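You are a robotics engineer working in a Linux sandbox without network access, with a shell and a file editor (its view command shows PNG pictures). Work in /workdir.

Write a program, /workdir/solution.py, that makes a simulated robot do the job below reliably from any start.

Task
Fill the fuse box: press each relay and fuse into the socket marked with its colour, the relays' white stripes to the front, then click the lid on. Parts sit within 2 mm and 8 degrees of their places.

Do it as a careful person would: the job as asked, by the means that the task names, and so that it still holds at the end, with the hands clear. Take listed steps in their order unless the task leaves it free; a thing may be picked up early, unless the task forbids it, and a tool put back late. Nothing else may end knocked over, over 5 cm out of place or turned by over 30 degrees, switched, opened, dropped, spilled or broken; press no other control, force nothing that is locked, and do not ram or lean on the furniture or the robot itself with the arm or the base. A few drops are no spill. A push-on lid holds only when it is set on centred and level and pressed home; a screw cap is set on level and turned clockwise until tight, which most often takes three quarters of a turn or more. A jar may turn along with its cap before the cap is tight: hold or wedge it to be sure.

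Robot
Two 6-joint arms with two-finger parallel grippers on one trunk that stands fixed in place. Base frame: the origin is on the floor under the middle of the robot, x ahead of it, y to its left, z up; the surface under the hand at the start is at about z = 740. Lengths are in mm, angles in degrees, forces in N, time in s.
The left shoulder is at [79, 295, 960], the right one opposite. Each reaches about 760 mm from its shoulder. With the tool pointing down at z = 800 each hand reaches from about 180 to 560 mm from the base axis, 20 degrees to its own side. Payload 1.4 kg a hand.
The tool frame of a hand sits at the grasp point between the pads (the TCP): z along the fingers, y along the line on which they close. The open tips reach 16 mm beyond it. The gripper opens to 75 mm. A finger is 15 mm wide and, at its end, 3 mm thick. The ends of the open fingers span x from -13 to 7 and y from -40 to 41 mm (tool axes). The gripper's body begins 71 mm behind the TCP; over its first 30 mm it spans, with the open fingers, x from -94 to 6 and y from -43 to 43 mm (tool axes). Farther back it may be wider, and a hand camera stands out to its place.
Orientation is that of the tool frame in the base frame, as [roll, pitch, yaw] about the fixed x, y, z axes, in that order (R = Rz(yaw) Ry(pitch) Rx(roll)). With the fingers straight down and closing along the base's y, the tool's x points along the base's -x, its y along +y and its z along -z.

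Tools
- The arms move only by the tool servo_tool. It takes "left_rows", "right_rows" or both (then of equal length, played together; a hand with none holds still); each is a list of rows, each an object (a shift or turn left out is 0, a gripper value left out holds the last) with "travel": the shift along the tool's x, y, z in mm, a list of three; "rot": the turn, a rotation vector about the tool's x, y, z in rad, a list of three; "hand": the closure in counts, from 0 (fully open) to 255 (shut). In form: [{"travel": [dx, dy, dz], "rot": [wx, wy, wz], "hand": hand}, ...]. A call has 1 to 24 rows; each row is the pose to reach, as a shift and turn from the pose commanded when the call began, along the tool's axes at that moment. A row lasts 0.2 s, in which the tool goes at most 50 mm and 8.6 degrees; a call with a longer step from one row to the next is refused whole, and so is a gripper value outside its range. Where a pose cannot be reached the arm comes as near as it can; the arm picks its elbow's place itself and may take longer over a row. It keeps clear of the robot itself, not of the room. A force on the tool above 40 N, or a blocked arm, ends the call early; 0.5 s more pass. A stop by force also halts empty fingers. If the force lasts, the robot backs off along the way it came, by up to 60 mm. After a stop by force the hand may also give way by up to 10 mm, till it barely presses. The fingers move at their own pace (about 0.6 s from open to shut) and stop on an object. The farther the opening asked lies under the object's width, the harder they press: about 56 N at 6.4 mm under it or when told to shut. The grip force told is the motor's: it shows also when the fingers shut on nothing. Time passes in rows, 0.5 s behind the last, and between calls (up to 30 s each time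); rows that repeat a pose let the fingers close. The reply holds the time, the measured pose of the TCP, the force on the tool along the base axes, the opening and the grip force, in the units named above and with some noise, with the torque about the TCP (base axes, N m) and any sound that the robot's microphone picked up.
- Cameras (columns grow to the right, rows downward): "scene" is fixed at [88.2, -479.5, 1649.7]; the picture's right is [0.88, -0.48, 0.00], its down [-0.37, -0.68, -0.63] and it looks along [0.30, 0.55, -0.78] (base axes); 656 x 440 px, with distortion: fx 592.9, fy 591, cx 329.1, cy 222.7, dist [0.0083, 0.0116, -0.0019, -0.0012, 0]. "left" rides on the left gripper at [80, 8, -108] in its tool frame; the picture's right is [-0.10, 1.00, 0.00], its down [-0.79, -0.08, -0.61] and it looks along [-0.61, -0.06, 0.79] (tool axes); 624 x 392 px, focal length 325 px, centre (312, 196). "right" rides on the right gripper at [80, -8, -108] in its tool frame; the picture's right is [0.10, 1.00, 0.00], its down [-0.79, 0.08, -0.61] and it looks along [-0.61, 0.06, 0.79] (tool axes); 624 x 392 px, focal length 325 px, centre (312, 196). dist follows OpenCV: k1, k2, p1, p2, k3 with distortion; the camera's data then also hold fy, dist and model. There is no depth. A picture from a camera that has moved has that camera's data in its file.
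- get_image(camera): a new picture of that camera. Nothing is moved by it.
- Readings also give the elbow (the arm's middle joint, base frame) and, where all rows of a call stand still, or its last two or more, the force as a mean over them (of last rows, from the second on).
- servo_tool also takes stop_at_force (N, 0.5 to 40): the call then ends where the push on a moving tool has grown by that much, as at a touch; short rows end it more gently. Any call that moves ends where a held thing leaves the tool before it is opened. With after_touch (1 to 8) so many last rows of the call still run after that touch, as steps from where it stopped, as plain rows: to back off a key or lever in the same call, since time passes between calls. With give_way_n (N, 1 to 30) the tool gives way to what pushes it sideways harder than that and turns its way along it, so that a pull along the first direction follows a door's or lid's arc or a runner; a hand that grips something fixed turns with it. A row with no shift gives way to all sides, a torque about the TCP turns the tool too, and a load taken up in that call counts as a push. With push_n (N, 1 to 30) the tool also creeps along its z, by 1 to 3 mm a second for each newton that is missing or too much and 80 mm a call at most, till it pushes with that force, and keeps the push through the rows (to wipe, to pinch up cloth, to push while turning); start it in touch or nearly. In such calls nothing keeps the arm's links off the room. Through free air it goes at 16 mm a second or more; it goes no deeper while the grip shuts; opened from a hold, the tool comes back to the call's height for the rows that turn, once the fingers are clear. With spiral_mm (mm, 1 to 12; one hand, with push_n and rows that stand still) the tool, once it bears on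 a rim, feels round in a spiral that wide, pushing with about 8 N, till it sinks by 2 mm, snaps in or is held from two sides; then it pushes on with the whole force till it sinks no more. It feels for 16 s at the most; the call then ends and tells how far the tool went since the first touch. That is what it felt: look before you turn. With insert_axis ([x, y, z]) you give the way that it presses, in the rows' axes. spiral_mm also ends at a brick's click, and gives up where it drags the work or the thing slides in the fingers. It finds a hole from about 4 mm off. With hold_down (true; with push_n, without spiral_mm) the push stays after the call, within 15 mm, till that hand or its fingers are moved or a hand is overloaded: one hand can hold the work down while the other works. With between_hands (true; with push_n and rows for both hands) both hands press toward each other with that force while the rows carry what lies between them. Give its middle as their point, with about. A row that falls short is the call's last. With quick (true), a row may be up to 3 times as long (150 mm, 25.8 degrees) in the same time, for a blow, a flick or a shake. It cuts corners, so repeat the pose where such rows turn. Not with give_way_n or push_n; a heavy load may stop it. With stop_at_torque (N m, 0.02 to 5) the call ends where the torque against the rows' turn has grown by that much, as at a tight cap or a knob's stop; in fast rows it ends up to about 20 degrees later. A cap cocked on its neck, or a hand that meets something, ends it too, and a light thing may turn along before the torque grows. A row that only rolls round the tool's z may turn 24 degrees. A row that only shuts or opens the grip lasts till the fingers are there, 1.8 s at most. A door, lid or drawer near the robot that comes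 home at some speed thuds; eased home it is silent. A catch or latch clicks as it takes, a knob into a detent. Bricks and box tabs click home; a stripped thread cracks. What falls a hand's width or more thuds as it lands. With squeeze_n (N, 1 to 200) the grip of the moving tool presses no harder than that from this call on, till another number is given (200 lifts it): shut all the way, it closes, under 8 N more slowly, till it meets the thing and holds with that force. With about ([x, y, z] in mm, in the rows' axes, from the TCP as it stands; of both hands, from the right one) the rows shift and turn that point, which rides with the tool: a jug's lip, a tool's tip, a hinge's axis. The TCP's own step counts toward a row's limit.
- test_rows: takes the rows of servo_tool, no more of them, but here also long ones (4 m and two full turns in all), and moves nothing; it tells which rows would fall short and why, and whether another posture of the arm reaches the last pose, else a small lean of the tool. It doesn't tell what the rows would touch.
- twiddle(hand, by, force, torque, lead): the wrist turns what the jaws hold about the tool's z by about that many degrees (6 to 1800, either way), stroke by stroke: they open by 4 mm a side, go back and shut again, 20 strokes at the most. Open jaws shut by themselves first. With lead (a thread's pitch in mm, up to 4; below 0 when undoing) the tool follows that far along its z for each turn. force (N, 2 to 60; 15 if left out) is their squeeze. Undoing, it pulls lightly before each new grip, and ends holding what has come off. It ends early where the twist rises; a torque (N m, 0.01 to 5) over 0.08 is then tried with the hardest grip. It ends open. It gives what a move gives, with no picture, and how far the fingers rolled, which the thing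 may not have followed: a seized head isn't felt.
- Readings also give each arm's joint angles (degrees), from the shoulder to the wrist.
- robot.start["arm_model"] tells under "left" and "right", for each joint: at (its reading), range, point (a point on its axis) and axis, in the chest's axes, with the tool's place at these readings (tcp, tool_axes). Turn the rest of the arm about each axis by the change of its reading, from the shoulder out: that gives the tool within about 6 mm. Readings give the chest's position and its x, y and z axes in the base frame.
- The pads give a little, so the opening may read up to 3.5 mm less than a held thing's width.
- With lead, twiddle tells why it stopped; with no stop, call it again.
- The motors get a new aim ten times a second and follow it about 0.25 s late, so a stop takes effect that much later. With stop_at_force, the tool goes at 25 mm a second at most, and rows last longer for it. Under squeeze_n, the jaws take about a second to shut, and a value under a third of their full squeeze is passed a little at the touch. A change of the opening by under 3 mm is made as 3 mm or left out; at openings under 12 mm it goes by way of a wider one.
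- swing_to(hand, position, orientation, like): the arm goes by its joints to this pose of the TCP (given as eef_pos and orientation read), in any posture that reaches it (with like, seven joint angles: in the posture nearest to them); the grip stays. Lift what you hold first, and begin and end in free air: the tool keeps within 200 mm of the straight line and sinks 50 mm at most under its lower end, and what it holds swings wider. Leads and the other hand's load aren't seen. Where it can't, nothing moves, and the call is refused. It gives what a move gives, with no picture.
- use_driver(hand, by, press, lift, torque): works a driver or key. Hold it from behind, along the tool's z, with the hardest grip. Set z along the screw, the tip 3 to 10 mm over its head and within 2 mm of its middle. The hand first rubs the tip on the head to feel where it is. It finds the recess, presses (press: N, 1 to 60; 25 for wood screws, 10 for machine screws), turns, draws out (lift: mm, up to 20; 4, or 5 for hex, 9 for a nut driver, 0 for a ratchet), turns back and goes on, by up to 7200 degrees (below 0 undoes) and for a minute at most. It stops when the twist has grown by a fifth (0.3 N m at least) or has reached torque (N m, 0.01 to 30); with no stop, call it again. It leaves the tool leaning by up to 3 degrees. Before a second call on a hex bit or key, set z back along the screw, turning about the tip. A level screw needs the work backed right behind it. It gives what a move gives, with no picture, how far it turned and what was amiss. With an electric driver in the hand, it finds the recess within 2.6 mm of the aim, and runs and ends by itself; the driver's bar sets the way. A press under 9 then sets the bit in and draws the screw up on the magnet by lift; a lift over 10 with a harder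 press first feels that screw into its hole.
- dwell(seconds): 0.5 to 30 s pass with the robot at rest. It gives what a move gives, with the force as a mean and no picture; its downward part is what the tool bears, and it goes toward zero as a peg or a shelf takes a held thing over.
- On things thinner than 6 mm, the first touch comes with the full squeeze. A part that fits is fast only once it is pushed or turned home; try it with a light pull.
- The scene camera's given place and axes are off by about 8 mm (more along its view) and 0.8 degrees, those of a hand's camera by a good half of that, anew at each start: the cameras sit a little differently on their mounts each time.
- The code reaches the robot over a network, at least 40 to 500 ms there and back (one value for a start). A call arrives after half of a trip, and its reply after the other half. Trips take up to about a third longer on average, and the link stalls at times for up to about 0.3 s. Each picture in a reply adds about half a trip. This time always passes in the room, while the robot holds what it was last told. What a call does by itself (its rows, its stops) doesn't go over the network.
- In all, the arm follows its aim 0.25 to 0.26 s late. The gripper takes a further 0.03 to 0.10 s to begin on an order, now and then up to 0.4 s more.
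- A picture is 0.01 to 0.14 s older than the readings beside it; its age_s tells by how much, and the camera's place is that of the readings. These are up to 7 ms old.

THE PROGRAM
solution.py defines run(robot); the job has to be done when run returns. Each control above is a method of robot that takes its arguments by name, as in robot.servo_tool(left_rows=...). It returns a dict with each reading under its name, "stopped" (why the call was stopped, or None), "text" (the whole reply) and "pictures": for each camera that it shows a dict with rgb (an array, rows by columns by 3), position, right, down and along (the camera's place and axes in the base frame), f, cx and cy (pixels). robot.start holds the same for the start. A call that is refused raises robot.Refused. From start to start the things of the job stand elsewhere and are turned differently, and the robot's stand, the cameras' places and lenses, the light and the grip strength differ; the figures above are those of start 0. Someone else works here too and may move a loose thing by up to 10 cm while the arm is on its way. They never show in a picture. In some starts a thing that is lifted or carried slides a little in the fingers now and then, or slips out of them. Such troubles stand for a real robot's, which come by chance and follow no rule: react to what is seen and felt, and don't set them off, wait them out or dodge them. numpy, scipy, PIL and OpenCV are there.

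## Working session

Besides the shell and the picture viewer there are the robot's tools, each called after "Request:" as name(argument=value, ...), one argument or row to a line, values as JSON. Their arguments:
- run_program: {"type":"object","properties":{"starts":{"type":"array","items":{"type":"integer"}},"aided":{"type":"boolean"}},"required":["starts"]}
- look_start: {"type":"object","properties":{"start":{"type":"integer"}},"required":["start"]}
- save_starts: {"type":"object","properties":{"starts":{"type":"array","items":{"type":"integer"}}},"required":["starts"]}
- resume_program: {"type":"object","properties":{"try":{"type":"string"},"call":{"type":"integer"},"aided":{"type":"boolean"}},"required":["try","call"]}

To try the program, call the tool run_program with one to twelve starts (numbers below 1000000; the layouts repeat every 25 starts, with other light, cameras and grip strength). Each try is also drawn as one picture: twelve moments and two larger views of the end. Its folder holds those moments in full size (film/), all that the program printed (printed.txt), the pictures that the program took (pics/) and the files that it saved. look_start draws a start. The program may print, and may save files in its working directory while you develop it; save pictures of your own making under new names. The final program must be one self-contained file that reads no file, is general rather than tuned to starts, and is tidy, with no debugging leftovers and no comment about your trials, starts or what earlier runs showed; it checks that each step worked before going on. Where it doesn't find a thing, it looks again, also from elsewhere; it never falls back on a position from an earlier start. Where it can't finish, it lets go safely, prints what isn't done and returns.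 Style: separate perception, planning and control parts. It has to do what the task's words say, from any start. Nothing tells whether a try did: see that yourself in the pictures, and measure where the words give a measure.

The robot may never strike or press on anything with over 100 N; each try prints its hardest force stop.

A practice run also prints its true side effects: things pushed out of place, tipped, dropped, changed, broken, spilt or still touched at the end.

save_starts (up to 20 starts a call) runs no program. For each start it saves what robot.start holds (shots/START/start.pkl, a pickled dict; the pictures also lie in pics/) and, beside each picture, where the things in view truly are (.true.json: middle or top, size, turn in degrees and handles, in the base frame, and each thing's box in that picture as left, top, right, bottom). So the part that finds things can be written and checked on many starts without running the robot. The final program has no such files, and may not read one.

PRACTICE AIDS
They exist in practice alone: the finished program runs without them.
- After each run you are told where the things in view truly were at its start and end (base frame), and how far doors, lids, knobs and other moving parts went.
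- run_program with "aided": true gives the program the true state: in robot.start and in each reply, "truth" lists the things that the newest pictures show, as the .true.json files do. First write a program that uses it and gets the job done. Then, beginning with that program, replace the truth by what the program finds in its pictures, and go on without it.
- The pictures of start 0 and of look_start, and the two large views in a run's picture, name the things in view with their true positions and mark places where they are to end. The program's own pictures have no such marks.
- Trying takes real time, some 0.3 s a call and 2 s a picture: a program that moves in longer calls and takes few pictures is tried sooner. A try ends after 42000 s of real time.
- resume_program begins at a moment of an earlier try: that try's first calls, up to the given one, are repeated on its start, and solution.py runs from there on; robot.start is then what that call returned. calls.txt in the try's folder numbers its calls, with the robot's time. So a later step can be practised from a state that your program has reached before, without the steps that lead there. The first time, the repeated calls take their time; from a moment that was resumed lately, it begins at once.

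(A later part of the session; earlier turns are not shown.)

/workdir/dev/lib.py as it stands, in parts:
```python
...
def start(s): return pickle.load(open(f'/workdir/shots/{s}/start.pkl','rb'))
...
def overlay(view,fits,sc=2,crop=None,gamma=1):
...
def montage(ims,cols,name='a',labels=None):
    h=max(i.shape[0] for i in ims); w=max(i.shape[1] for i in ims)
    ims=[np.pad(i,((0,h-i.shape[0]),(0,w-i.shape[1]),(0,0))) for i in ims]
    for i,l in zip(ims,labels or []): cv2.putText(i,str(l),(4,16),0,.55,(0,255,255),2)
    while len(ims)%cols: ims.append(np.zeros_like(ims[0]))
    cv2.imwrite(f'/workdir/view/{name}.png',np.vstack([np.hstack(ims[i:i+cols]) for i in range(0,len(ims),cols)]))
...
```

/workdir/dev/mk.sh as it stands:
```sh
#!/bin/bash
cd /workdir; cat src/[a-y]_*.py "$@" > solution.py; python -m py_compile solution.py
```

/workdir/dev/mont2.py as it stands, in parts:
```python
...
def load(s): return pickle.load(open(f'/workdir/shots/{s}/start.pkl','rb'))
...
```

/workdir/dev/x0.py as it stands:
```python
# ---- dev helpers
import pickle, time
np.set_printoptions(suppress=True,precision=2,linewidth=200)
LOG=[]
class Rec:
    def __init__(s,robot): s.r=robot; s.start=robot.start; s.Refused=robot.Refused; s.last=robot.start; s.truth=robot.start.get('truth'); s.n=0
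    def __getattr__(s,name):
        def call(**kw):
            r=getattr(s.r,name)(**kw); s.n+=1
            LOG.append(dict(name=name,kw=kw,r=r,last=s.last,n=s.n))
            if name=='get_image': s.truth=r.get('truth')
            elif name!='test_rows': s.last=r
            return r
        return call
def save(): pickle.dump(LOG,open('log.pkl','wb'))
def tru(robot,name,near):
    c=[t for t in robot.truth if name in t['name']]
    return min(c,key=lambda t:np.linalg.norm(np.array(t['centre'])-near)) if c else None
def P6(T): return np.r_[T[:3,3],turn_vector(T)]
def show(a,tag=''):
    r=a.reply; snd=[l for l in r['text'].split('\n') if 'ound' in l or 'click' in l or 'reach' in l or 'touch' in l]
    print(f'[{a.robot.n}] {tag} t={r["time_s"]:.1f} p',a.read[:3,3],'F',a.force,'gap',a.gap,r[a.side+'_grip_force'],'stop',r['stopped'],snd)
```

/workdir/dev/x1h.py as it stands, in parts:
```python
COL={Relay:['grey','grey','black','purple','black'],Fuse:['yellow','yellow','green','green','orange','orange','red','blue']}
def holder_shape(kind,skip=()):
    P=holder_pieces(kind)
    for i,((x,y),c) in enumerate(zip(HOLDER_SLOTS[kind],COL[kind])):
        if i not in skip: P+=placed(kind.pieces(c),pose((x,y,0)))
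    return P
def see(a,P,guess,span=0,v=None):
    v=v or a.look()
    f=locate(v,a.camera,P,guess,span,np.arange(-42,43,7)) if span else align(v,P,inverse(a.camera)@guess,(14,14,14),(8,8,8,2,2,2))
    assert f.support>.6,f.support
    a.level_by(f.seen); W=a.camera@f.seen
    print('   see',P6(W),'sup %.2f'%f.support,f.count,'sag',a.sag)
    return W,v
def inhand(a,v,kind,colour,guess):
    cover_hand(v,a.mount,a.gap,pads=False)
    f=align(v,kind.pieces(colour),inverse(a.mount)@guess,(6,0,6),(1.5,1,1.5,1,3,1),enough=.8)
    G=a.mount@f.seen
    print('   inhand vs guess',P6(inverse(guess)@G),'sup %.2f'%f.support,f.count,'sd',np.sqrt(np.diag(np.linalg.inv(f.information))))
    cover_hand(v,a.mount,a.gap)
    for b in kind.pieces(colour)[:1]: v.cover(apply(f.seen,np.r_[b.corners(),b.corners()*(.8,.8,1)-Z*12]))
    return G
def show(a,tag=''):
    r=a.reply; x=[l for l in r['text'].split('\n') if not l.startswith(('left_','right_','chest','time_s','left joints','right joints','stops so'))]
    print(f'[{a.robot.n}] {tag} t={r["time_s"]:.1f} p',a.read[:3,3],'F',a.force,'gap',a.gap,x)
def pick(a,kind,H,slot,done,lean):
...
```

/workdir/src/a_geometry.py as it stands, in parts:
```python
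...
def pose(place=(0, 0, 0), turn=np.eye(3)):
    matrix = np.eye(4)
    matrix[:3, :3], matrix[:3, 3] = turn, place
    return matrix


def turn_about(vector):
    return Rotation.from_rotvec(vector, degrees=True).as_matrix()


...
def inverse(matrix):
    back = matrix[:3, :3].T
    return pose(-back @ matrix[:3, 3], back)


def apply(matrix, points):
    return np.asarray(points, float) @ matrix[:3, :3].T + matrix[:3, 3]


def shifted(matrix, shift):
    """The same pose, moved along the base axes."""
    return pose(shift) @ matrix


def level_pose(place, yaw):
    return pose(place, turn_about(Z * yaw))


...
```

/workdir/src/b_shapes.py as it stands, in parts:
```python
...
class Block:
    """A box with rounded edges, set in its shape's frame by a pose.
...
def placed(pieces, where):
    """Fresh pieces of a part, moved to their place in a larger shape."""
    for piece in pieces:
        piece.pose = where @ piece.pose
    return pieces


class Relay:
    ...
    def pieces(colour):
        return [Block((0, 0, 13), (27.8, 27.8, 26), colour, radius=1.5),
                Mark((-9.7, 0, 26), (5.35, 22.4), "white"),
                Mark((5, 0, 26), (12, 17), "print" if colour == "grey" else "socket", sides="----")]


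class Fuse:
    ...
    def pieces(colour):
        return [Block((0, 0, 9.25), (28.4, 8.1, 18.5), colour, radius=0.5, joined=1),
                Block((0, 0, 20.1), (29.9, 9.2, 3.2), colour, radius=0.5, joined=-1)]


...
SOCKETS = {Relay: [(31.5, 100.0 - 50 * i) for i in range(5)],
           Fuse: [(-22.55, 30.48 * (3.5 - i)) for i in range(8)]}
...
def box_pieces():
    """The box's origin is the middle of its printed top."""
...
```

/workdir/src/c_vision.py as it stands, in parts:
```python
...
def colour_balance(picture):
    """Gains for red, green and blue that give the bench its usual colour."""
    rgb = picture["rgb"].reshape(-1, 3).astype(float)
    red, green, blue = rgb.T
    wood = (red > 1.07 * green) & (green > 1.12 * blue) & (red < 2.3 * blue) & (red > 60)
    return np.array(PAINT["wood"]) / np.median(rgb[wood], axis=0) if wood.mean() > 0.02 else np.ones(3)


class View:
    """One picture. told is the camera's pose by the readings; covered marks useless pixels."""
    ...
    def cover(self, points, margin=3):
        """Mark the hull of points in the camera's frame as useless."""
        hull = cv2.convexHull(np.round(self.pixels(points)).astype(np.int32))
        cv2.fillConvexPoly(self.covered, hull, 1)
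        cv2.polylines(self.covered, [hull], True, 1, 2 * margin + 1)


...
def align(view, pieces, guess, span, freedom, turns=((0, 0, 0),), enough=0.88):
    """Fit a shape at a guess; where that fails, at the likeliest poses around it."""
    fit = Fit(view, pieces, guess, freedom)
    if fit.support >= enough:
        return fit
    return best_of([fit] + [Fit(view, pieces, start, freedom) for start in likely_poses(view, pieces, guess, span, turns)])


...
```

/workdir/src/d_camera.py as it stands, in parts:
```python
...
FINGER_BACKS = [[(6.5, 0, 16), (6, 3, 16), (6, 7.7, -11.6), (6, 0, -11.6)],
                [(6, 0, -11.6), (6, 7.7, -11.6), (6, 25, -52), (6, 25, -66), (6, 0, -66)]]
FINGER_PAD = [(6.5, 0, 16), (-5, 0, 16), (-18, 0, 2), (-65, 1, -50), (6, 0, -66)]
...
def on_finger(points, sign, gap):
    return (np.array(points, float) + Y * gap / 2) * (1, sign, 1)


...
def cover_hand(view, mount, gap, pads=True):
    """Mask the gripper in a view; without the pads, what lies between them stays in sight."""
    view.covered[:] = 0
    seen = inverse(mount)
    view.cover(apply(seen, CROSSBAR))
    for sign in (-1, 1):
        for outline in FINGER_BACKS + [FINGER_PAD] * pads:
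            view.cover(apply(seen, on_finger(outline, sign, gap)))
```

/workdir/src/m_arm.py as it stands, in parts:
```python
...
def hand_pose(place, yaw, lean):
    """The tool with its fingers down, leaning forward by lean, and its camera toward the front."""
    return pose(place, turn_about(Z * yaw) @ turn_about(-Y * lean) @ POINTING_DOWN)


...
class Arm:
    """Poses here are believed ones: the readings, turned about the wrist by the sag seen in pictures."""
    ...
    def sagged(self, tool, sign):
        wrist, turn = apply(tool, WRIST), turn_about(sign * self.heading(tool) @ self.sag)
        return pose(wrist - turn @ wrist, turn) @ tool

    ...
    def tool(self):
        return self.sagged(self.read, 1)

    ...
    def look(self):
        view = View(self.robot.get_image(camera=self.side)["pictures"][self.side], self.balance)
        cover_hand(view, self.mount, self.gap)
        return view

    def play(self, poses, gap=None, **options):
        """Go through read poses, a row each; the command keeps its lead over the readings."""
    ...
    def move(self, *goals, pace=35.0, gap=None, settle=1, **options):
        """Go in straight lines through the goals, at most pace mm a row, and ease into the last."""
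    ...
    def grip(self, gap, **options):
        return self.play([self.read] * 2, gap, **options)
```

Request:
run_program(
  starts=[0],
)

```text
start 0: the program ran to its end; ended at 136 s after 101 calls; force stops 0; side effects: none; picture: runs/010_start0/film.png
truly, at the start (base frame, mm): grey relay middle [420.0, 422.0, 767.0], turned -66.0 degrees; black relay middle [444.0, 369.0, 767.0], turned -66.0 degrees; purple relay middle [461.0, 472.0, 767.0], turned -66.0 degrees; black relay middle [485.0, 419.0, 767.0], turned -66.0 degrees; grey relay middle [397.0, 475.0, 767.0], turned -66.0 degrees; orange fuse middle [537.0, -113.0, 765.0], turned -89.0 degrees; yellow fuse middle [479.0, -114.0, 765.0], turned -89.0 degrees; blue fuse middle [538.0, -251.0, 765.0], turned -89.0 degrees; green fuse middle [480.0, -206.0, 765.0], turned -89.0 degrees; red fuse middle [538.0, -205.0, 765.0], turned -89.0 degrees; yellow fuse middle [479.0, -160.0, 765.0], turned -89.0 degrees; orange fuse middle [537.0, -159.0, 765.0], turned -89.0 degrees; green fuse middle [480.0, -252.0, 765.0], turned -89.0 degrees; fuse box lid middle [620.0, 428.0, 773.0], turned -93.0 degrees; relay holder middle [447.0, 434.0, 750.0], turned -66.0 degrees; scrap tray middle [405.0, -670.0, 754.0], turned -90.0 degrees
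truly, at the end (base frame, mm): grey relay middle [420.0, 422.0, 767.0], turned -66.0 degrees; black relay middle [444.0, 369.0, 767.0], turned -66.0 degrees; purple relay middle [461.0, 472.0, 767.0], turned -66.0 degrees; black relay middle [485.0, 419.0, 767.0], turned -66.0 degrees; grey relay middle [397.0, 475.0, 767.0], turned -66.0 degrees; orange fuse middle [537.0, -113.0, 765.0], turned -89.0 degrees; yellow fuse middle [479.0, -114.0, 765.0], turned -89.0 degrees; blue fuse middle [538.0, -251.0, 765.0], turned -89.0 degrees; green fuse middle [480.0, -206.0, 765.0], turned -89.0 degrees; red fuse middle [538.0, -205.0, 765.0], turned -89.0 degrees; yellow fuse middle [479.0, -160.0, 765.0], turned -89.0 degrees; orange fuse middle [537.0, -159.0, 765.0], turned -89.0 degrees; green fuse middle [480.0, -252.0, 765.0], turned -89.0 degrees; fuse box lid middle [620.0, 428.0, 773.0], turned -93.0 degrees; fuse holder middle [508.0, -182.0, 750.0], turned -89.0 degrees; leaflet middle [811.0, 94.0, 873.0], turned -90.0 degrees
  t=58.6 cmd [0. 4. 0.] read [ 1.64  4.76 -2.49] cam [ 1.25  4.51 -3.13] F [2.1 1.7 0.9]
[58] step       t=60.3 cmd [0. 3. 0.] read [ 0.4   3.1  -4.39] cam [-0.25  3.23 -5.42] F [ 4.3  3.4 -0.4]
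[60] step       t=62.0 cmd [0. 2. 0.] read [-0.44  1.2  -5.  ] cam [-1.71  1.98 -6.21] F [ 5.7  6.3 -0.6]
[62] step       t=63.8 cmd [0. 1. 0.] read [-0.63 -0.42 -4.59] cam [-2.48  1.26 -5.7 ] F [ 5.4  5.8 -0.6]
[64] step       t=65.5 cmd [0. 0. 0.] read [-0.52 -0.88 -5.1 ] cam [-2.37  0.91 -6.21] F [ 5.5  4.9 -0.9]
[66] still      t=67.4 cmd [0. 0. 0.] read [-0.52 -0.98 -5.  ] cam [-2.29  0.83 -6.14] F [ 4.5  4.8 -0.7]
[67] still      t=69.1 cmd [0. 0. 0.] read [-0.42 -1.07 -4.9 ] cam  F [ 4.9  4.1 -1.1]
[69] still      t=70.2 cmd [0. 0. 0.] read [-0.42 -1.07 -4.9 ] cam [-2.22  0.7  -5.95] F [4.1 3.9 0.7]
[71] hop        t=74.2 cmd [2. 0. 0.] read [ 2.29 -0.17 -1.69] cam [ 0.57  1.43 -2.33] F [4.  3.4 0.8]
[73] hop        t=78.1 cmd [0. 0. 0.] read [ 0.14 -1.22 -2.4 ] cam [-1.17 -0.14 -3.06] F [ 1.2  1.7 -0.4]
[75] hop        t=82.0 cmd [0. 2. 0.] read [ 0.95  1.4  -0.29] cam [ 0.75  1.5  -0.29] F [-0.2  0.8  1.4]
[77] hop        t=85.9 cmd [0. 0. 0.] read [ 0.55  0.04 -0.79] cam [-0.25  0.66 -1.11] F [0.9 1.3 0.9]
[79] hop        t=89.8 cmd [1. 0. 0.] read [ 0.46 -0.41 -2.28] cam [-0.4   0.45 -2.19] F [-4.  -4.8 -0.1]
[81] hop        t=93.9 cmd [1. 1. 0.] read [ 1.59  0.12 -1.29] cam [ 0.98  1.53 -1.16] F [-6.8 -5.9  0.9]
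[83] hop        t=97.8 cmd [0. 1. 0.] read [ 1.37  0.7  -0.09] cam [ 0.56  1.16 -0.06] F [-0.9 -1.4  1. ]
[85] hop        t=101.8 cmd [0. 0. 0.] read [ 0.08 -0.9  -2.69] cam [-0.72  0.07 -2.68] F [-5.9 -5.7 -0.1]
[87] swirl      t=105.9 cmd [2. 0. 0.] read [ 3.16 -0.82 -2.98] cam [ 2.41 -0.32 -3.64] F [-2.4 -1.9 -1.3]
[89] swirl      t=110.0 cmd [0. 0. 0.] read [ 0.97 -0.66 -3.59] cam [ 0.32 -0.37 -4.48] F [-2.3 -2.1 -0.3]
[91] swirl      t=114.1 cmd [0. 2. 0.] read [ 1.16  1.23 -2.58] cam [-0.03  2.04 -3.44] F [2.1 3.  0. ]
[93] swirl      t=118.2 cmd [0. 0. 0.] read [ 1.06 -0.31 -3.07] cam [ 0.67 -0.56 -3.94] F [-1.2 -1.  -0.5]
[95] swirl      t=122.3 cmd [1. 0. 0.] read [ 3.27  0.4  -1.77] cam [ 2.05  0.9  -2.54] F [0.8 1.7 1. ]
[97] swirl      t=126.5 cmd [1. 1. 0.] read [ 2.57  0.78 -1.47] cam [ 2.06  0.81 -1.9 ] F [3.1 1.8 0.2]
[99] swirl      t=130.6 cmd [0. 1. 0.] read [ 0.01 -0.42 -4.68] cam [-0.79 -0.3  -5.81] F [ 1.   1.5 -2.2]
[101] swirl      t=134.8 cmd [0. 0. 0.] read [ 1.58 -0.93 -3.07] cam [ 0.12  0.11 -3.91] F [-1.9 -2.1 -1.6]
```

```bash
cd /workdir; cat $(ls -d runs/* | tail -1)/printed.txt
```

```text
   see [519.37 120.43 778.25   0.     0.    -1.97] sup 0.99 511 sag [0.93 1.63 0.  ]
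   see [514.6  123.52 779.96   0.     0.    -2.26] sup 1.00 976 sag [0.49 2.55 0.  ]
[6] arrive     t=10.9 cmd [0. 0. 0.] read [0. 0. 0.] cam [0. 0. 0.] F [-0.3  0.   1.5]
[8] still      t=12.6 cmd [0. 0. 0.] read [-0.05  0.   -0.21] cam [-0.1  -0.05 -0.22] F [ 0.3 -0.6  0.6]
[9] still      t=14.4 cmd [0. 0. 0.] read [-0.15 -0.1  -0.31] cam  F [-0.6  0.1  1.4]
[11] still      t=15.4 cmd [0. 0. 0.] read [-0.15 -0.1  -0.41] cam [-0.24 -0.1  -0.54] F [ 0.  -0.9  1.5]
[12] still      t=17.1 cmd [0. 0. 0.] read [-0.15 -0.06 -0.6 ] cam  F [-0.8 -0.4  1.2]
[14] still      t=18.2 cmd [0. 0. 0.] read [-0.15 -0.06 -0.6 ] cam [-0.35 -0.14 -0.8 ] F [-1.2 -1.2  0.6]
[16] dwell      t=23.8 cmd [0. 0. 0.] read [-0.24 -0.16 -1.  ] cam [-0.52 -0.18 -1.21] F [-1.3 -2.1  0.8]
[18] step       t=25.5 cmd [1. 0. 0.] read [ 1.5  -0.25 -1.6 ] cam [ 0.56  0.69 -1.72] F [-5.2 -5.8  1.4]
[20] step       t=27.2 cmd [2. 0. 0.] read [ 3.65  1.03 -1.39] cam [ 2.49  2.24 -1.41] F [-6.2 -4.7 -0.1]
[22] step       t=28.9 cmd [3. 0. 0.] read [ 5.09  1.05 -0.69] cam [ 3.66  2.77 -0.71] F [-6.6 -4.9  0.1]
[24] step       t=30.7 cmd [4. 0. 0.] read [ 6.02  1.69 -0.28] cam [ 4.7   3.49 -0.4 ] F [-7.6 -5.3  0.5]
[26] step       t=32.4 cmd [5. 0. 0.] read [ 6.79  2.22 -1.08] cam [ 5.58  3.59 -1.08] F [-5.9 -4.7  1.4]
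[28] step       t=34.2 cmd [6. 0. 0.] read [ 8.89  1.93 -0.29] cam [ 7.46  3.53 -0.42] F [-5.9 -4.9  0.2]
[30] step       t=36.0 cmd [5. 0. 0.] read [ 7.55  1.88 -1.28] cam [ 6.6   2.71 -1.75] F [2.3 1.6 1. ]
[32] step       t=37.8 cmd [4. 0. 0.] read [ 6.34  0.73 -3.  ] cam [ 5.02  1.36 -3.97] F [ 4.4  3.5 -0.1]
[34] step       t=39.5 cmd [3. 0. 0.] read [ 4.3  -0.8  -4.59] cam [ 3.12 -0.25 -5.84] F [ 6.   4.5 -1. ]
[36] step       t=41.2 cmd [2. 0. 0.] read [ 2.38 -1.36 -3.81] cam [ 1.82 -1.33 -5.24] F [ 6.4  6.2 -0.6]
[38] step       t=43.0 cmd [1. 0. 0.] read [ 1.58 -1.37 -4.41] cam [ 1.13 -1.86 -5.62] F [ 6.3  5.5 -0.3]
[40] step       t=44.8 cmd [0. 0. 0.] read [ 0.44 -1.55 -4.71] cam [ 0.15 -2.28 -6.12] F [ 6.3  5.1 -1.6]
[42] step       t=46.5 cmd [0. 1. 0.] read [ 0.92  0.61 -3.4 ] cam [ 1.17  0.48 -3.48] F [-6.1 -5.4 -1. ]
[44] step       t=48.2 cmd [0. 2. 0.] read [ 2.51  2.58 -1.28] cam [ 2.79  1.94 -1.59] F [-5.1 -3.9 -0.2]
[46] step       t=50.0 cmd [0. 3. 0.] read [ 3.2   4.05 -0.88] cam [ 3.7   3.23 -1.07] F [-5.9 -5.5 -0.3]
[48] step       t=51.7 cmd [0. 4. 0.] read [ 2.44  4.54 -0.79] cam [ 2.87  3.92 -1.15] F [-3.7 -3.3  0.6]
[50] step       t=53.4 cmd [0. 5. 0.] read [ 2.85  5.74 -0.38] cam [ 3.55  4.99 -0.65] F [-5.5 -6.5  0.1]
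[52] step       t=55.1 cmd [0. 6. 0.] read [ 2.43  6.61 -0.47] cam [ 3.    5.84 -0.7 ] F [-2.4 -3.5  0.2]
[54] step       t=56.8 cmd [0. 5. 0.] read [ 1.46  5.49 -2.08] cam [ 1.71  4.84 -2.51] F [1.9 1.9 0.2]
[56] step       t=58.6 cmd [0. 4. 0.] read [ 1.64  4.76 -2.49] cam [ 1.25  4.51 -3.13] F [2.1 1.7 0.9]
[58] step       t=60.3 cmd [0. 3. 0.] read [ 0.4   3.1  -4.39] cam [-0.25  3.23 -5.42] F [ 4.3  3.4 -0.4]
[60] step       t=62.0 cmd [0. 2. 0.] read [-0.44  1.2  -5.  ] cam [-1.71  1.98 -6.21] F [ 5.7  6.3 -0.6]
[62] step       t=63.8 cmd [0. 1. 0.] read [-0.63 -0.42 -4.59] cam [-2.48  1.26 -5.7 ] F [ 5.4  5.8 -0.6]
[64] step       t=65.5 cmd [0. 0. 0.] read [-0.52 -0.88 -5.1 ] cam [-2.37  0.91 -6.21] F [ 5.5  4.9 -0.9]
[66] still      t=67.4 cmd [0. 0. 0.] read [-0.52 -0.98 -5.  ] cam [-2.29  0.83 -6.14] F [ 4.5  4.8 -0.7]
[67] still      t=69.1 cmd [0. 0. 0.] read [-0.42 -1.07 -4.9 ] cam  F [ 4.9  4.1 -1.1]
[69] still      t=70.2 cmd [0. 0. 0.] read [-0.42 -1.07 -4.9 ] cam [-2.22  0.7  -5.95] F [4.1 3.9 0.7]
[71] hop        t=74.2 cmd [2. 0. 0.] read [ 2.29 -0.17 -1.69] cam [ 0.57  1.43 -2.33] F [4.  3.4 0.8]
[73] hop        t=78.1 cmd [0. 0. 0.] read [ 0.14 -1.22 -2.4 ] cam [-1.17 -0.14 -3.06] F [ 1.2  1.7 -0.4]
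[75] hop        t=82.0 cmd [0. 2. 0.] read [ 0.95  1.4  -0.29] cam [ 0.75  1.5  -0.29] F [-0.2  0.8  1.4]
[77] hop        t=85.9 cmd [0. 0. 0.] read [ 0.55  0.04 -0.79] cam [-0.25  0.66 -1.11] F [0.9 1.3 0.9]
[79] hop        t=89.8 cmd [1. 0. 0.] read [ 0.46 -0.41 -2.28] cam [-0.4   0.45 -2.19] F [-4.  -4.8 -0.1]
[81] hop        t=93.9 cmd [1. 1. 0.] read [ 1.59  0.12 -1.29] cam [ 0.98  1.53 -1.16] F [-6.8 -5.9  0.9]
[83] hop        t=97.8 cmd [0. 1. 0.] read [ 1.37  0.7  -0.09] cam [ 0.56  1.16 -0.06] F [-0.9 -1.4  1. ]
[85] hop        t=101.8 cmd [0. 0. 0.] read [ 0.08 -0.9  -2.69] cam [-0.72  0.07 -2.68] F [-5.9 -5.7 -0.1]
[87] swirl      t=105.9 cmd [2. 0. 0.] read [ 3.16 -0.82 -2.98] cam [ 2.41 -0.32 -3.64] F [-2.4 -1.9 -1.3]
[89] swirl      t=110.0 cmd [0. 0. 0.] read [ 0.97 -0.66 -3.59] cam [ 0.32 -0.37 -4.48] F [-2.3 -2.1 -0.3]
[91] swirl      t=114.1 cmd [0. 2. 0.] read [ 1.16  1.23 -2.58] cam [-0.03  2.04 -3.44] F [2.1 3.  0. ]
[93] swirl      t=118.2 cmd [0. 0. 0.] read [ 1.06 -0.31 -3.07] cam [ 0.67 -0.56 -3.94] F [-1.2 -1.  -0.5]
[95] swirl      t=122.3 cmd [1. 0. 0.] read [ 3.27  0.4  -1.77] cam [ 2.05  0.9  -2.54] F [0.8 1.7 1. ]
[97] swirl      t=126.5 cmd [1. 1. 0.] read [ 2.57  0.78 -1.47] cam [ 2.06  0.81 -1.9 ] F [3.1 1.8 0.2]
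[99] swirl      t=130.6 cmd [0. 1. 0.] read [ 0.01 -0.42 -4.68] cam [-0.79 -0.3  -5.81] F [ 1.   1.5 -2.2]
[101] swirl      t=134.8 cmd [0. 0. 0.] read [ 1.58 -0.93 -3.07] cam [ 0.12  0.11 -3.91] F [-1.9 -2.1 -1.6]
```

```bash
cd /workdir; cat > dev/t16.py <<'E'
exec(open('/workdir/dev/lib.py').read())
L=pickle.load(open(f'runs/009_start0/log.pkl','rb')); B=colour_balance(start(0)['pictures']['right'])
ims=[];lab=[]
for e in L:
    if e['name']=='get_image' and e['n'] in (100,102,104,174,178,183,194,202):
        ims.append(overlay(View(e['r']['pictures']['right'],B),[],4,(230,50,380,270),.7)); lab.append(e['n'])
montage(ims,4,labels=lab)
E
python dev/t16.py
```

```text
(no output)
```

View /workdir/view/a.png

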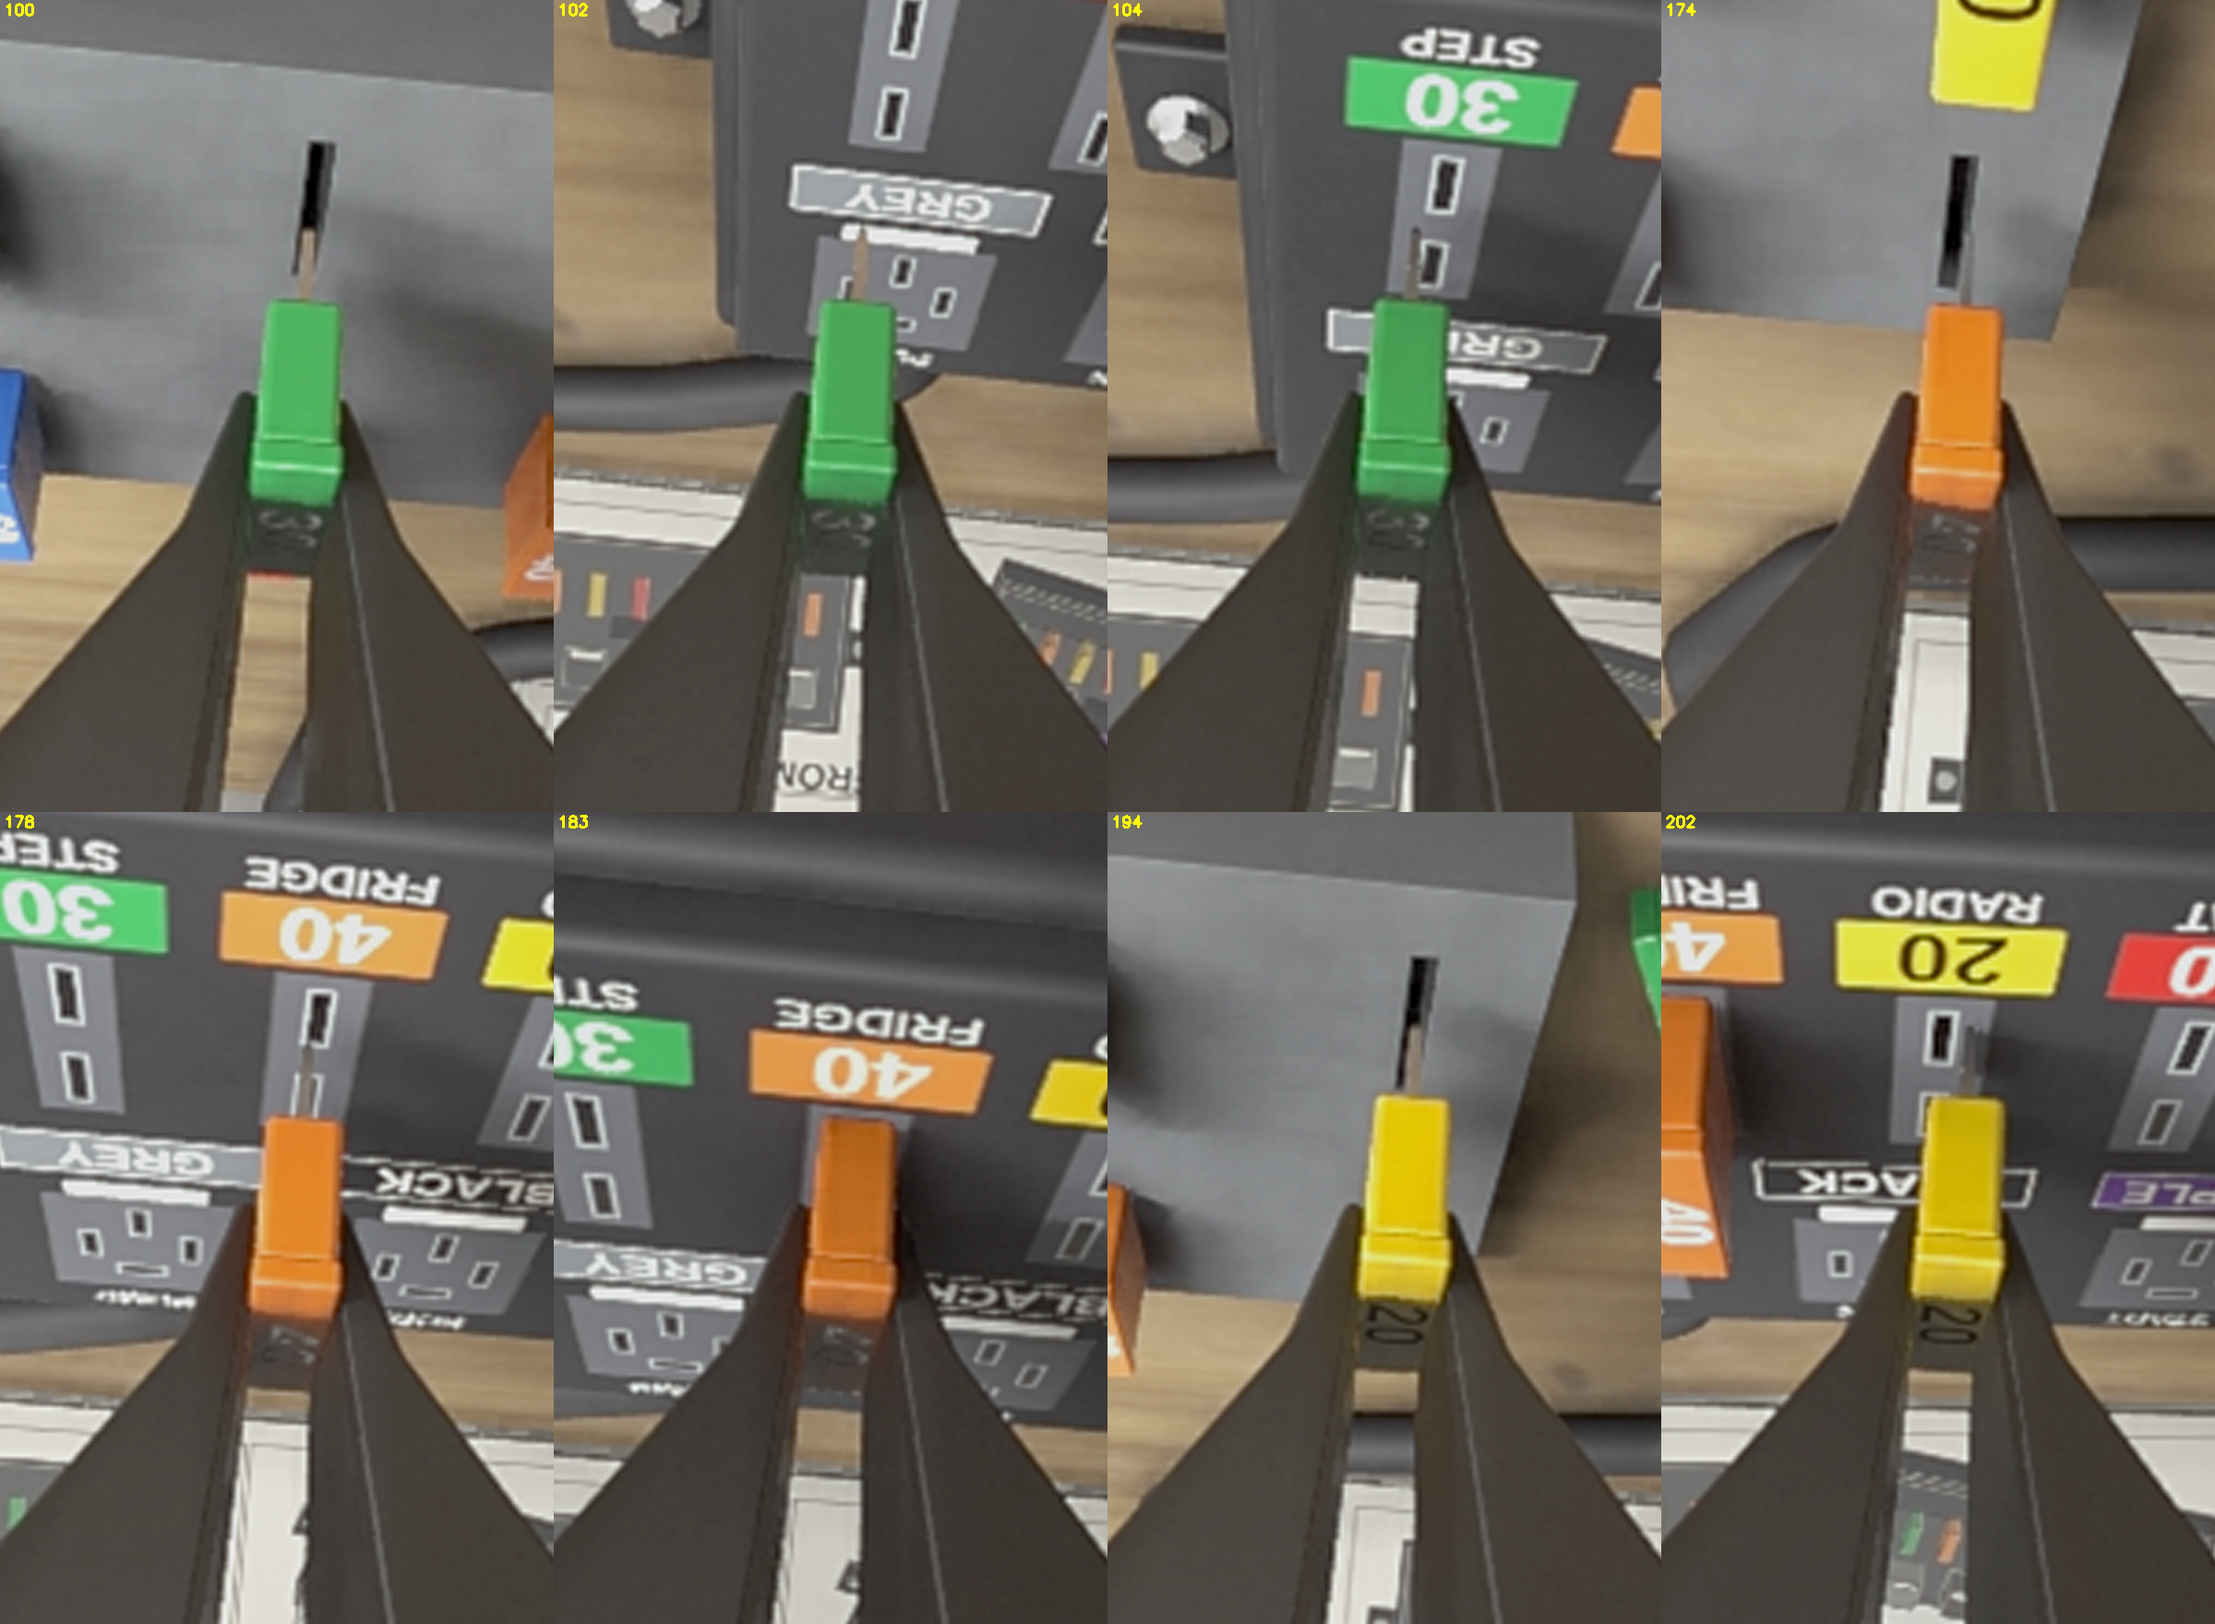

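```bash
cd /workdir; python - <<'E'
p='/workdir/src/d_camera.py'; s=open(p).read()
s=s.replace('''        for outline in FINGER_BACKS + [FINGER_PAD] * pads:
            view.cover(apply(seen, on_finger(outline, sign, gap)))''','''        for outline in FINGER_BACKS + [FINGER_PAD] * pads:
            view.cover(apply(seen, on_finger(outline, sign, gap)), margin=3 * pads)''')
open(p,'w').write(s)
p='/workdir/src/b_shapes.py'; s=open(p).read()
s=s.replace('''Block((0, 0, 20.1), (29.9, 9.2, 3.2), colour, radius=0.5, joined=-1)]''','''Block((0, 0, 20.1), (29.9, 9.2, 3.2), "some fuse", radius=0.5, joined=-1)]''')
open(p,'w').write(s)
E
sed -i 's/cover_hand(v,a.mount,a.gap,pads=False)/cover_hand(v,a.mount,kind.width+1,pads=False)/' dev/x1h.py
cat > dev/x3.py <<'E'
def trials(a,kind,box,H,slots,socks,lean,bsag,offs):
    robot=a.robot; done=[]; P=box_pieces(); hsag=a.sag.copy()
    for n,(slot,sock) in enumerate(zip(slots,socks)):
        colour=COL[kind][slot]; a.sag=hsag
        H,G=pick(a,kind,H,slot,done,lean); hsag=a.sag.copy(); a.sag=bsag; G0=G
        piv=pose((-12 if kind is Fuse else -10,0,-12))
        def S(depth,dx=0,dy=0,tilt=0): return box@pose((SOCKETS[kind][sock][0]+dx,SOCKETS[kind][sock][1]+dy,12-depth))@piv@pose(turn=turn_about(-Y*tilt))@inverse(piv)@inverse(G)
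        def rel(v=None):
            v=a.look(); g=inhand(a,v,kind,colour,G0); f=align(v,P,inverse(a.camera)@box,(14,14,14),(8,8,8,2,2,2))
            return P6(inverse(f.seen@pose((*SOCKETS[kind][sock],0)))@inverse(a.mount)@G)
        a.move(shifted(a.tool,Z*40),S(-60),S(-30)); show(a)
        v=a.look(); G=inhand(a,v,kind,colour,G0); box,v=see(a,P,box,v=v)
        T=6
        for (dx,dy,wig) in offs[n]:
            a.move(S(-20,2.5+dx,dy,T),S(-9,2.5+dx,dy,T),pace=8); v=a.look(); G=inhand(a,v,kind,colour,G0); box,v=see(a,P,box,v=v); bsag=a.sag.copy()
            x=2.5+dx
            path=[S(d,x,dy,T) for d in (-9,-6,-3,0,2,3.5)]
            path+=[S(4,x,dy+w*wig,T) for w in (.6,0,-.6,-1,0,1,1,0)]
            path+=[S(4.5,x-1.5,dy,T),S(5,x-3,dy,T),S(5.5,x-4.5,dy,T),S(6,x-4,dy,T*.7),S(6,x-3,dy,T*.35),S(6,x-2.5,dy,0),S(6,x-2.5,dy,0)]
            a.play([a.sagged(p,-1) for p in path]); show(a); r=rel(); print('RESULT',kind.name,(dx,dy,wig),'IN' if r[2]<9.5 else 'out',r,tru(robot,kind.name,a.tool[:3,3])['centre'])
            last=r
            if (dx,dy,wig)!=offs[n][-1]: a.move(shifted(a.tool,Z*14),pace=5)
        if last[2]>9.5: print('not in'); a.move(shifted(a.tool,Z*40)); return
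        if n==0:
            a.grip(kind.width+14); show(a,'released'); a.move(shifted(a.tool,Z*30),pace=10); v=a.look(); print(tru(robot,kind.name,a.tool[:3,3]))
            a.move(S(6),pace=10); a.grip(0); show(a,'again'); a.move(shifted(a.tool,Z*3),pace=6); show(a); print(rel())
        for k in range(6):
            a.play([shifted(a.read,-Z*d) for d in (1.5,3,4.5,6,6)]); show(a,'press')
            if a.reply.get('heard'): break
        print(rel())
        a.move(shifted(a.tool,Z*10),pace=8); show(a,'ease'); print(rel()); a.grip(kind.width+14); show(a,'open')
        a.move(shifted(a.tool,Z*45),pace=12); show(a); v=a.look(); print(tru(robot,kind.name,a.tool[:3,3]))
        P+=placed(kind.pieces(colour),pose((*SOCKETS[kind][sock],0)))
        box,v=see(a,P,box,v=v)
def run(robot):
    robot=Rec(robot)
    offs=[[(0,0,0),(0,0,2.5),(1.5,0,2.5),(-1.5,0,2.5),(0,1.5,2.5),(0,-1.5,2.5),(0,1.5,0),(0,-1.5,0),(0,.01,2.5)],[(0,0,0),(0,0,2.5),(0,2.5,3.5),(0,-2.5,3.5),(3,0,2.5),(-3,0,2.5),(0,.01,2.5)]]
    try:
        a=Arm(robot,'right'); kind=Fuse
        a.move(hand_pose((400,-20,930),0,10)); show(a)
        box,v=see(a,box_pieces(),level_pose((525,50,776),0),110); bsag=a.sag.copy()
        a.move(hand_pose((400,-200,930),0,0)); show(a)
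        H,v=see(a,holder_shape(kind),level_pose((480,-200,760),0),200)
        trials(a,kind,box,H,(2,4),(7,6),24,bsag,offs)
        a.move(shifted(a.tool,Z*40),hand_pose((330,-330,950),0,0))
        a=Arm(robot,'left'); kind=Relay
        a.move(hand_pose((400,230,930),0,0)); show(a)
        box,v=see(a,box_pieces(),level_pose((525,50,776),0),110); bsag=a.sag.copy()
        a.move(hand_pose((400,330,930),0,0)); show(a)
        H,v=see(a,holder_shape(kind),level_pose((420,300,760),0),200)
        trials(a,kind,box,H,(2,0),(1,0),18,bsag,offs)
    finally: save()
E
dev/mk.sh dev/x0.py dev/x1h.py dev/x3.py
```

```text
(no output)
```

Request:
run_program(
  starts=[0],
  aided=true,
)

```text
start 0: the program ran to its end; ended at 364 s after 181 calls; force stops 0; side effects: relay1 is still touched; fuse0 is still touched; picture: runs/011_start0/film.png
truly, at the start (base frame, mm): grey relay middle [420.0, 422.0, 767.0], turned -66.0 degrees; black relay middle [444.0, 369.0, 767.0], turned -66.0 degrees; purple relay middle [461.0, 472.0, 767.0], turned -66.0 degrees; black relay middle [485.0, 419.0, 767.0], turned -66.0 degrees; grey relay middle [397.0, 475.0, 767.0], turned -66.0 degrees; orange fuse middle [537.0, -113.0, 765.0], turned -89.0 degrees; yellow fuse middle [479.0, -114.0, 765.0], turned -89.0 degrees; blue fuse middle [538.0, -251.0, 765.0], turned -89.0 degrees; green fuse middle [480.0, -206.0, 765.0], turned -89.0 degrees; red fuse middle [538.0, -205.0, 765.0], turned -89.0 degrees; yellow fuse middle [479.0, -160.0, 765.0], turned -89.0 degrees; orange fuse middle [537.0, -159.0, 765.0], turned -89.0 degrees; green fuse middle [480.0, -252.0, 765.0], turned -89.0 degrees; fuse box lid middle [620.0, 428.0, 773.0], turned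 -93.0 degrees; relay holder middle [447.0, 434.0, 750.0], turned -66.0 degrees; scrap tray middle [405.0, -670.0, 754.0], turned -90.0 degrees
truly, at the end (base frame, mm): grey relay middle [420.0, 422.0, 767.0], turned -66.0 degrees; black relay middle [554.0, 170.0, 828.0], turned -90.0 degrees; purple relay middle [461.0, 472.0, 767.0], turned -66.0 degrees; black relay middle [485.0, 419.0, 767.0], turned -66.0 degrees; grey relay middle [397.0, 475.0, 767.0], turned -66.0 degrees; orange fuse middle [334.0, -330.0, 935.0], turned -88.0 degrees; yellow fuse middle [478.0, -114.0, 765.0], turned -89.0 degrees; green fuse middle [498.0, 13.0, 781.0], turned -90.0 degrees; red fuse middle [538.0, -205.0, 765.0], turned -89.0 degrees; yellow fuse middle [479.0, -160.0, 765.0], turned -89.0 degrees; orange fuse middle [537.0, -159.0, 765.0], turned -89.0 degrees; green fuse middle [481.0, -252.0, 765.0], turned -89.0 degrees; fuse box lid middle [620.0, 428.0, 773.0], turned -93.0 degrees; leaflet middle [811.0, 94.0, 873.0], turned -90.0 degrees; fuse holder middle [508.0, -183.0, 750.0], turned -89.0 degrees; relay holder middle [446.0, 434.0, 750.0], turned -66.0 degrees
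.7] gap 27.0 []
   inhand vs guess [ 1.36  0.23 -4.84  0.45 -4.68 -0.2 ] sup 0.96 110 sd [0.39 0.22 0.35 0.54 0.35 0.58]
RESULT relay (-1.5, 0, 2.5) out [ 2.07 -1.04 11.64  0.44 -1.35  0.06] [554.0, 169.0, 795.0]
   inhand vs guess [ 0.72  0.26 -4.39  0.47 -4.52 -0.07] sup 0.97 112 sd [0.38 0.24 0.34 0.56 0.35 0.58]
   see [509.26 115.42 780.24   0.    -0.    -1.85] sup 1.00 805 sag [-0.69  3.35  0.  ]
[159]  t=317.8 p [557.  165.4 815.3] F [-6.7  1.6  5.9] gap 27.0 []
   inhand vs guess [ 1.17  0.32 -4.7   0.61 -4.63 -0.25] sup 0.96 110 sd [0.38 0.22 0.34 0.54 0.35 0.58]
RESULT relay (0, 1.5, 2.5) out [ 2.13  0.53 11.67  0.67 -1.3  -0.05] [555.0, 170.0, 795.0]
   inhand vs guess [ 1.25  0.2  -4.8   0.43 -4.56 -0.13] sup 0.93 107 sd [0.35 0.22 0.32 0.53 0.34 0.55]
   see [509.19 115.19 780.31  -0.     0.    -1.84] sup 1.00 820 sag [-0.67  3.4   0.  ]
[164]  t=328.8 p [558.4 161.4 816.1] F [-7.5  2.8  3.7] gap 27.0 []
   inhand vs guess [ 1.13  0.24 -4.73  0.43 -4.53 -0.17] sup 0.97 113 sd [0.39 0.22 0.34 0.54 0.35 0.58]
RESULT relay (0, -1.5, 2.5) out [ 4.32 -2.99 11.35  0.58 -1.69 -0.05] [556.0, 167.0, 795.0]
   inhand vs guess [ 1.2   0.2  -4.77  0.42 -4.53 -0.15] sup 0.97 111 sd [0.33 0.22 0.32 0.53 0.33 0.55]
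   see [509.57 116.56 780.61   0.    -0.    -1.69] sup 1.00 837 sag [-0.7  3.4  0. ]
[169]  t=339.8 p [557.1 165.9 816. ] F [-7.2  1.3  2.8] gap 27.0 []
   inhand vs guess [-1.94  0.36 -4.15  0.44 -1.27 -0.18] sup 0.75 88 sd [0.49 0.24 0.47 0.61 0.51 0.64]
RESULT relay (0, 1.5, 0) out [ 2.62  0.12 11.23  0.3  -1.12 -0.08] [555.0, 170.0, 795.0]
   inhand vs guess [ 1.26  0.22 -4.8   0.48 -4.56 -0.12] sup 0.96 110 sd [0.34 0.24 0.32 0.56 0.33 0.56]
   see [509.22 115.18 780.87   0.    -0.    -1.77] sup 1.00 821 sag [-0.74  3.43  0.  ]
[174]  t=350.7 p [558.3 162.1 816.3] F [-7.4  1.3  1.9] gap 27.0 []
   inhand vs guess [ 1.15  0.23 -4.74  0.42 -4.51 -0.16] sup 0.93 108 sd [0.37 0.22 0.33 0.54 0.34 0.58]
RESULT relay (0, -1.5, 0) out [ 4.04 -2.64 11.3   0.64 -1.4   0.23] [556.0, 167.0, 795.0]
   inhand vs guess [ 1.07  0.18 -4.69  0.38 -4.48 -0.1 ] sup 0.97 113 sd [0.35 0.22 0.32 0.54 0.34 0.57]
   see [509.4  116.17 780.49  -0.     0.    -1.78] sup 1.00 797 sag [-0.72  3.37  0.  ]
[179]  t=361.5 p [556.5 164.5 816. ] F [-6.3  1.5  3.2] gap 27.0 []
   inhand vs guess [ 0.75  0.4  -4.47  0.63 -4.4  -0.15] sup 0.91 105 sd [0.47 0.24 0.38 0.58 0.37 0.61]
RESULT relay (0, 0.01, 2.5) out [ 2.15 -0.56 11.35  0.66 -1.6  -0.17] [554.0, 169.0, 795.0]
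not in
```

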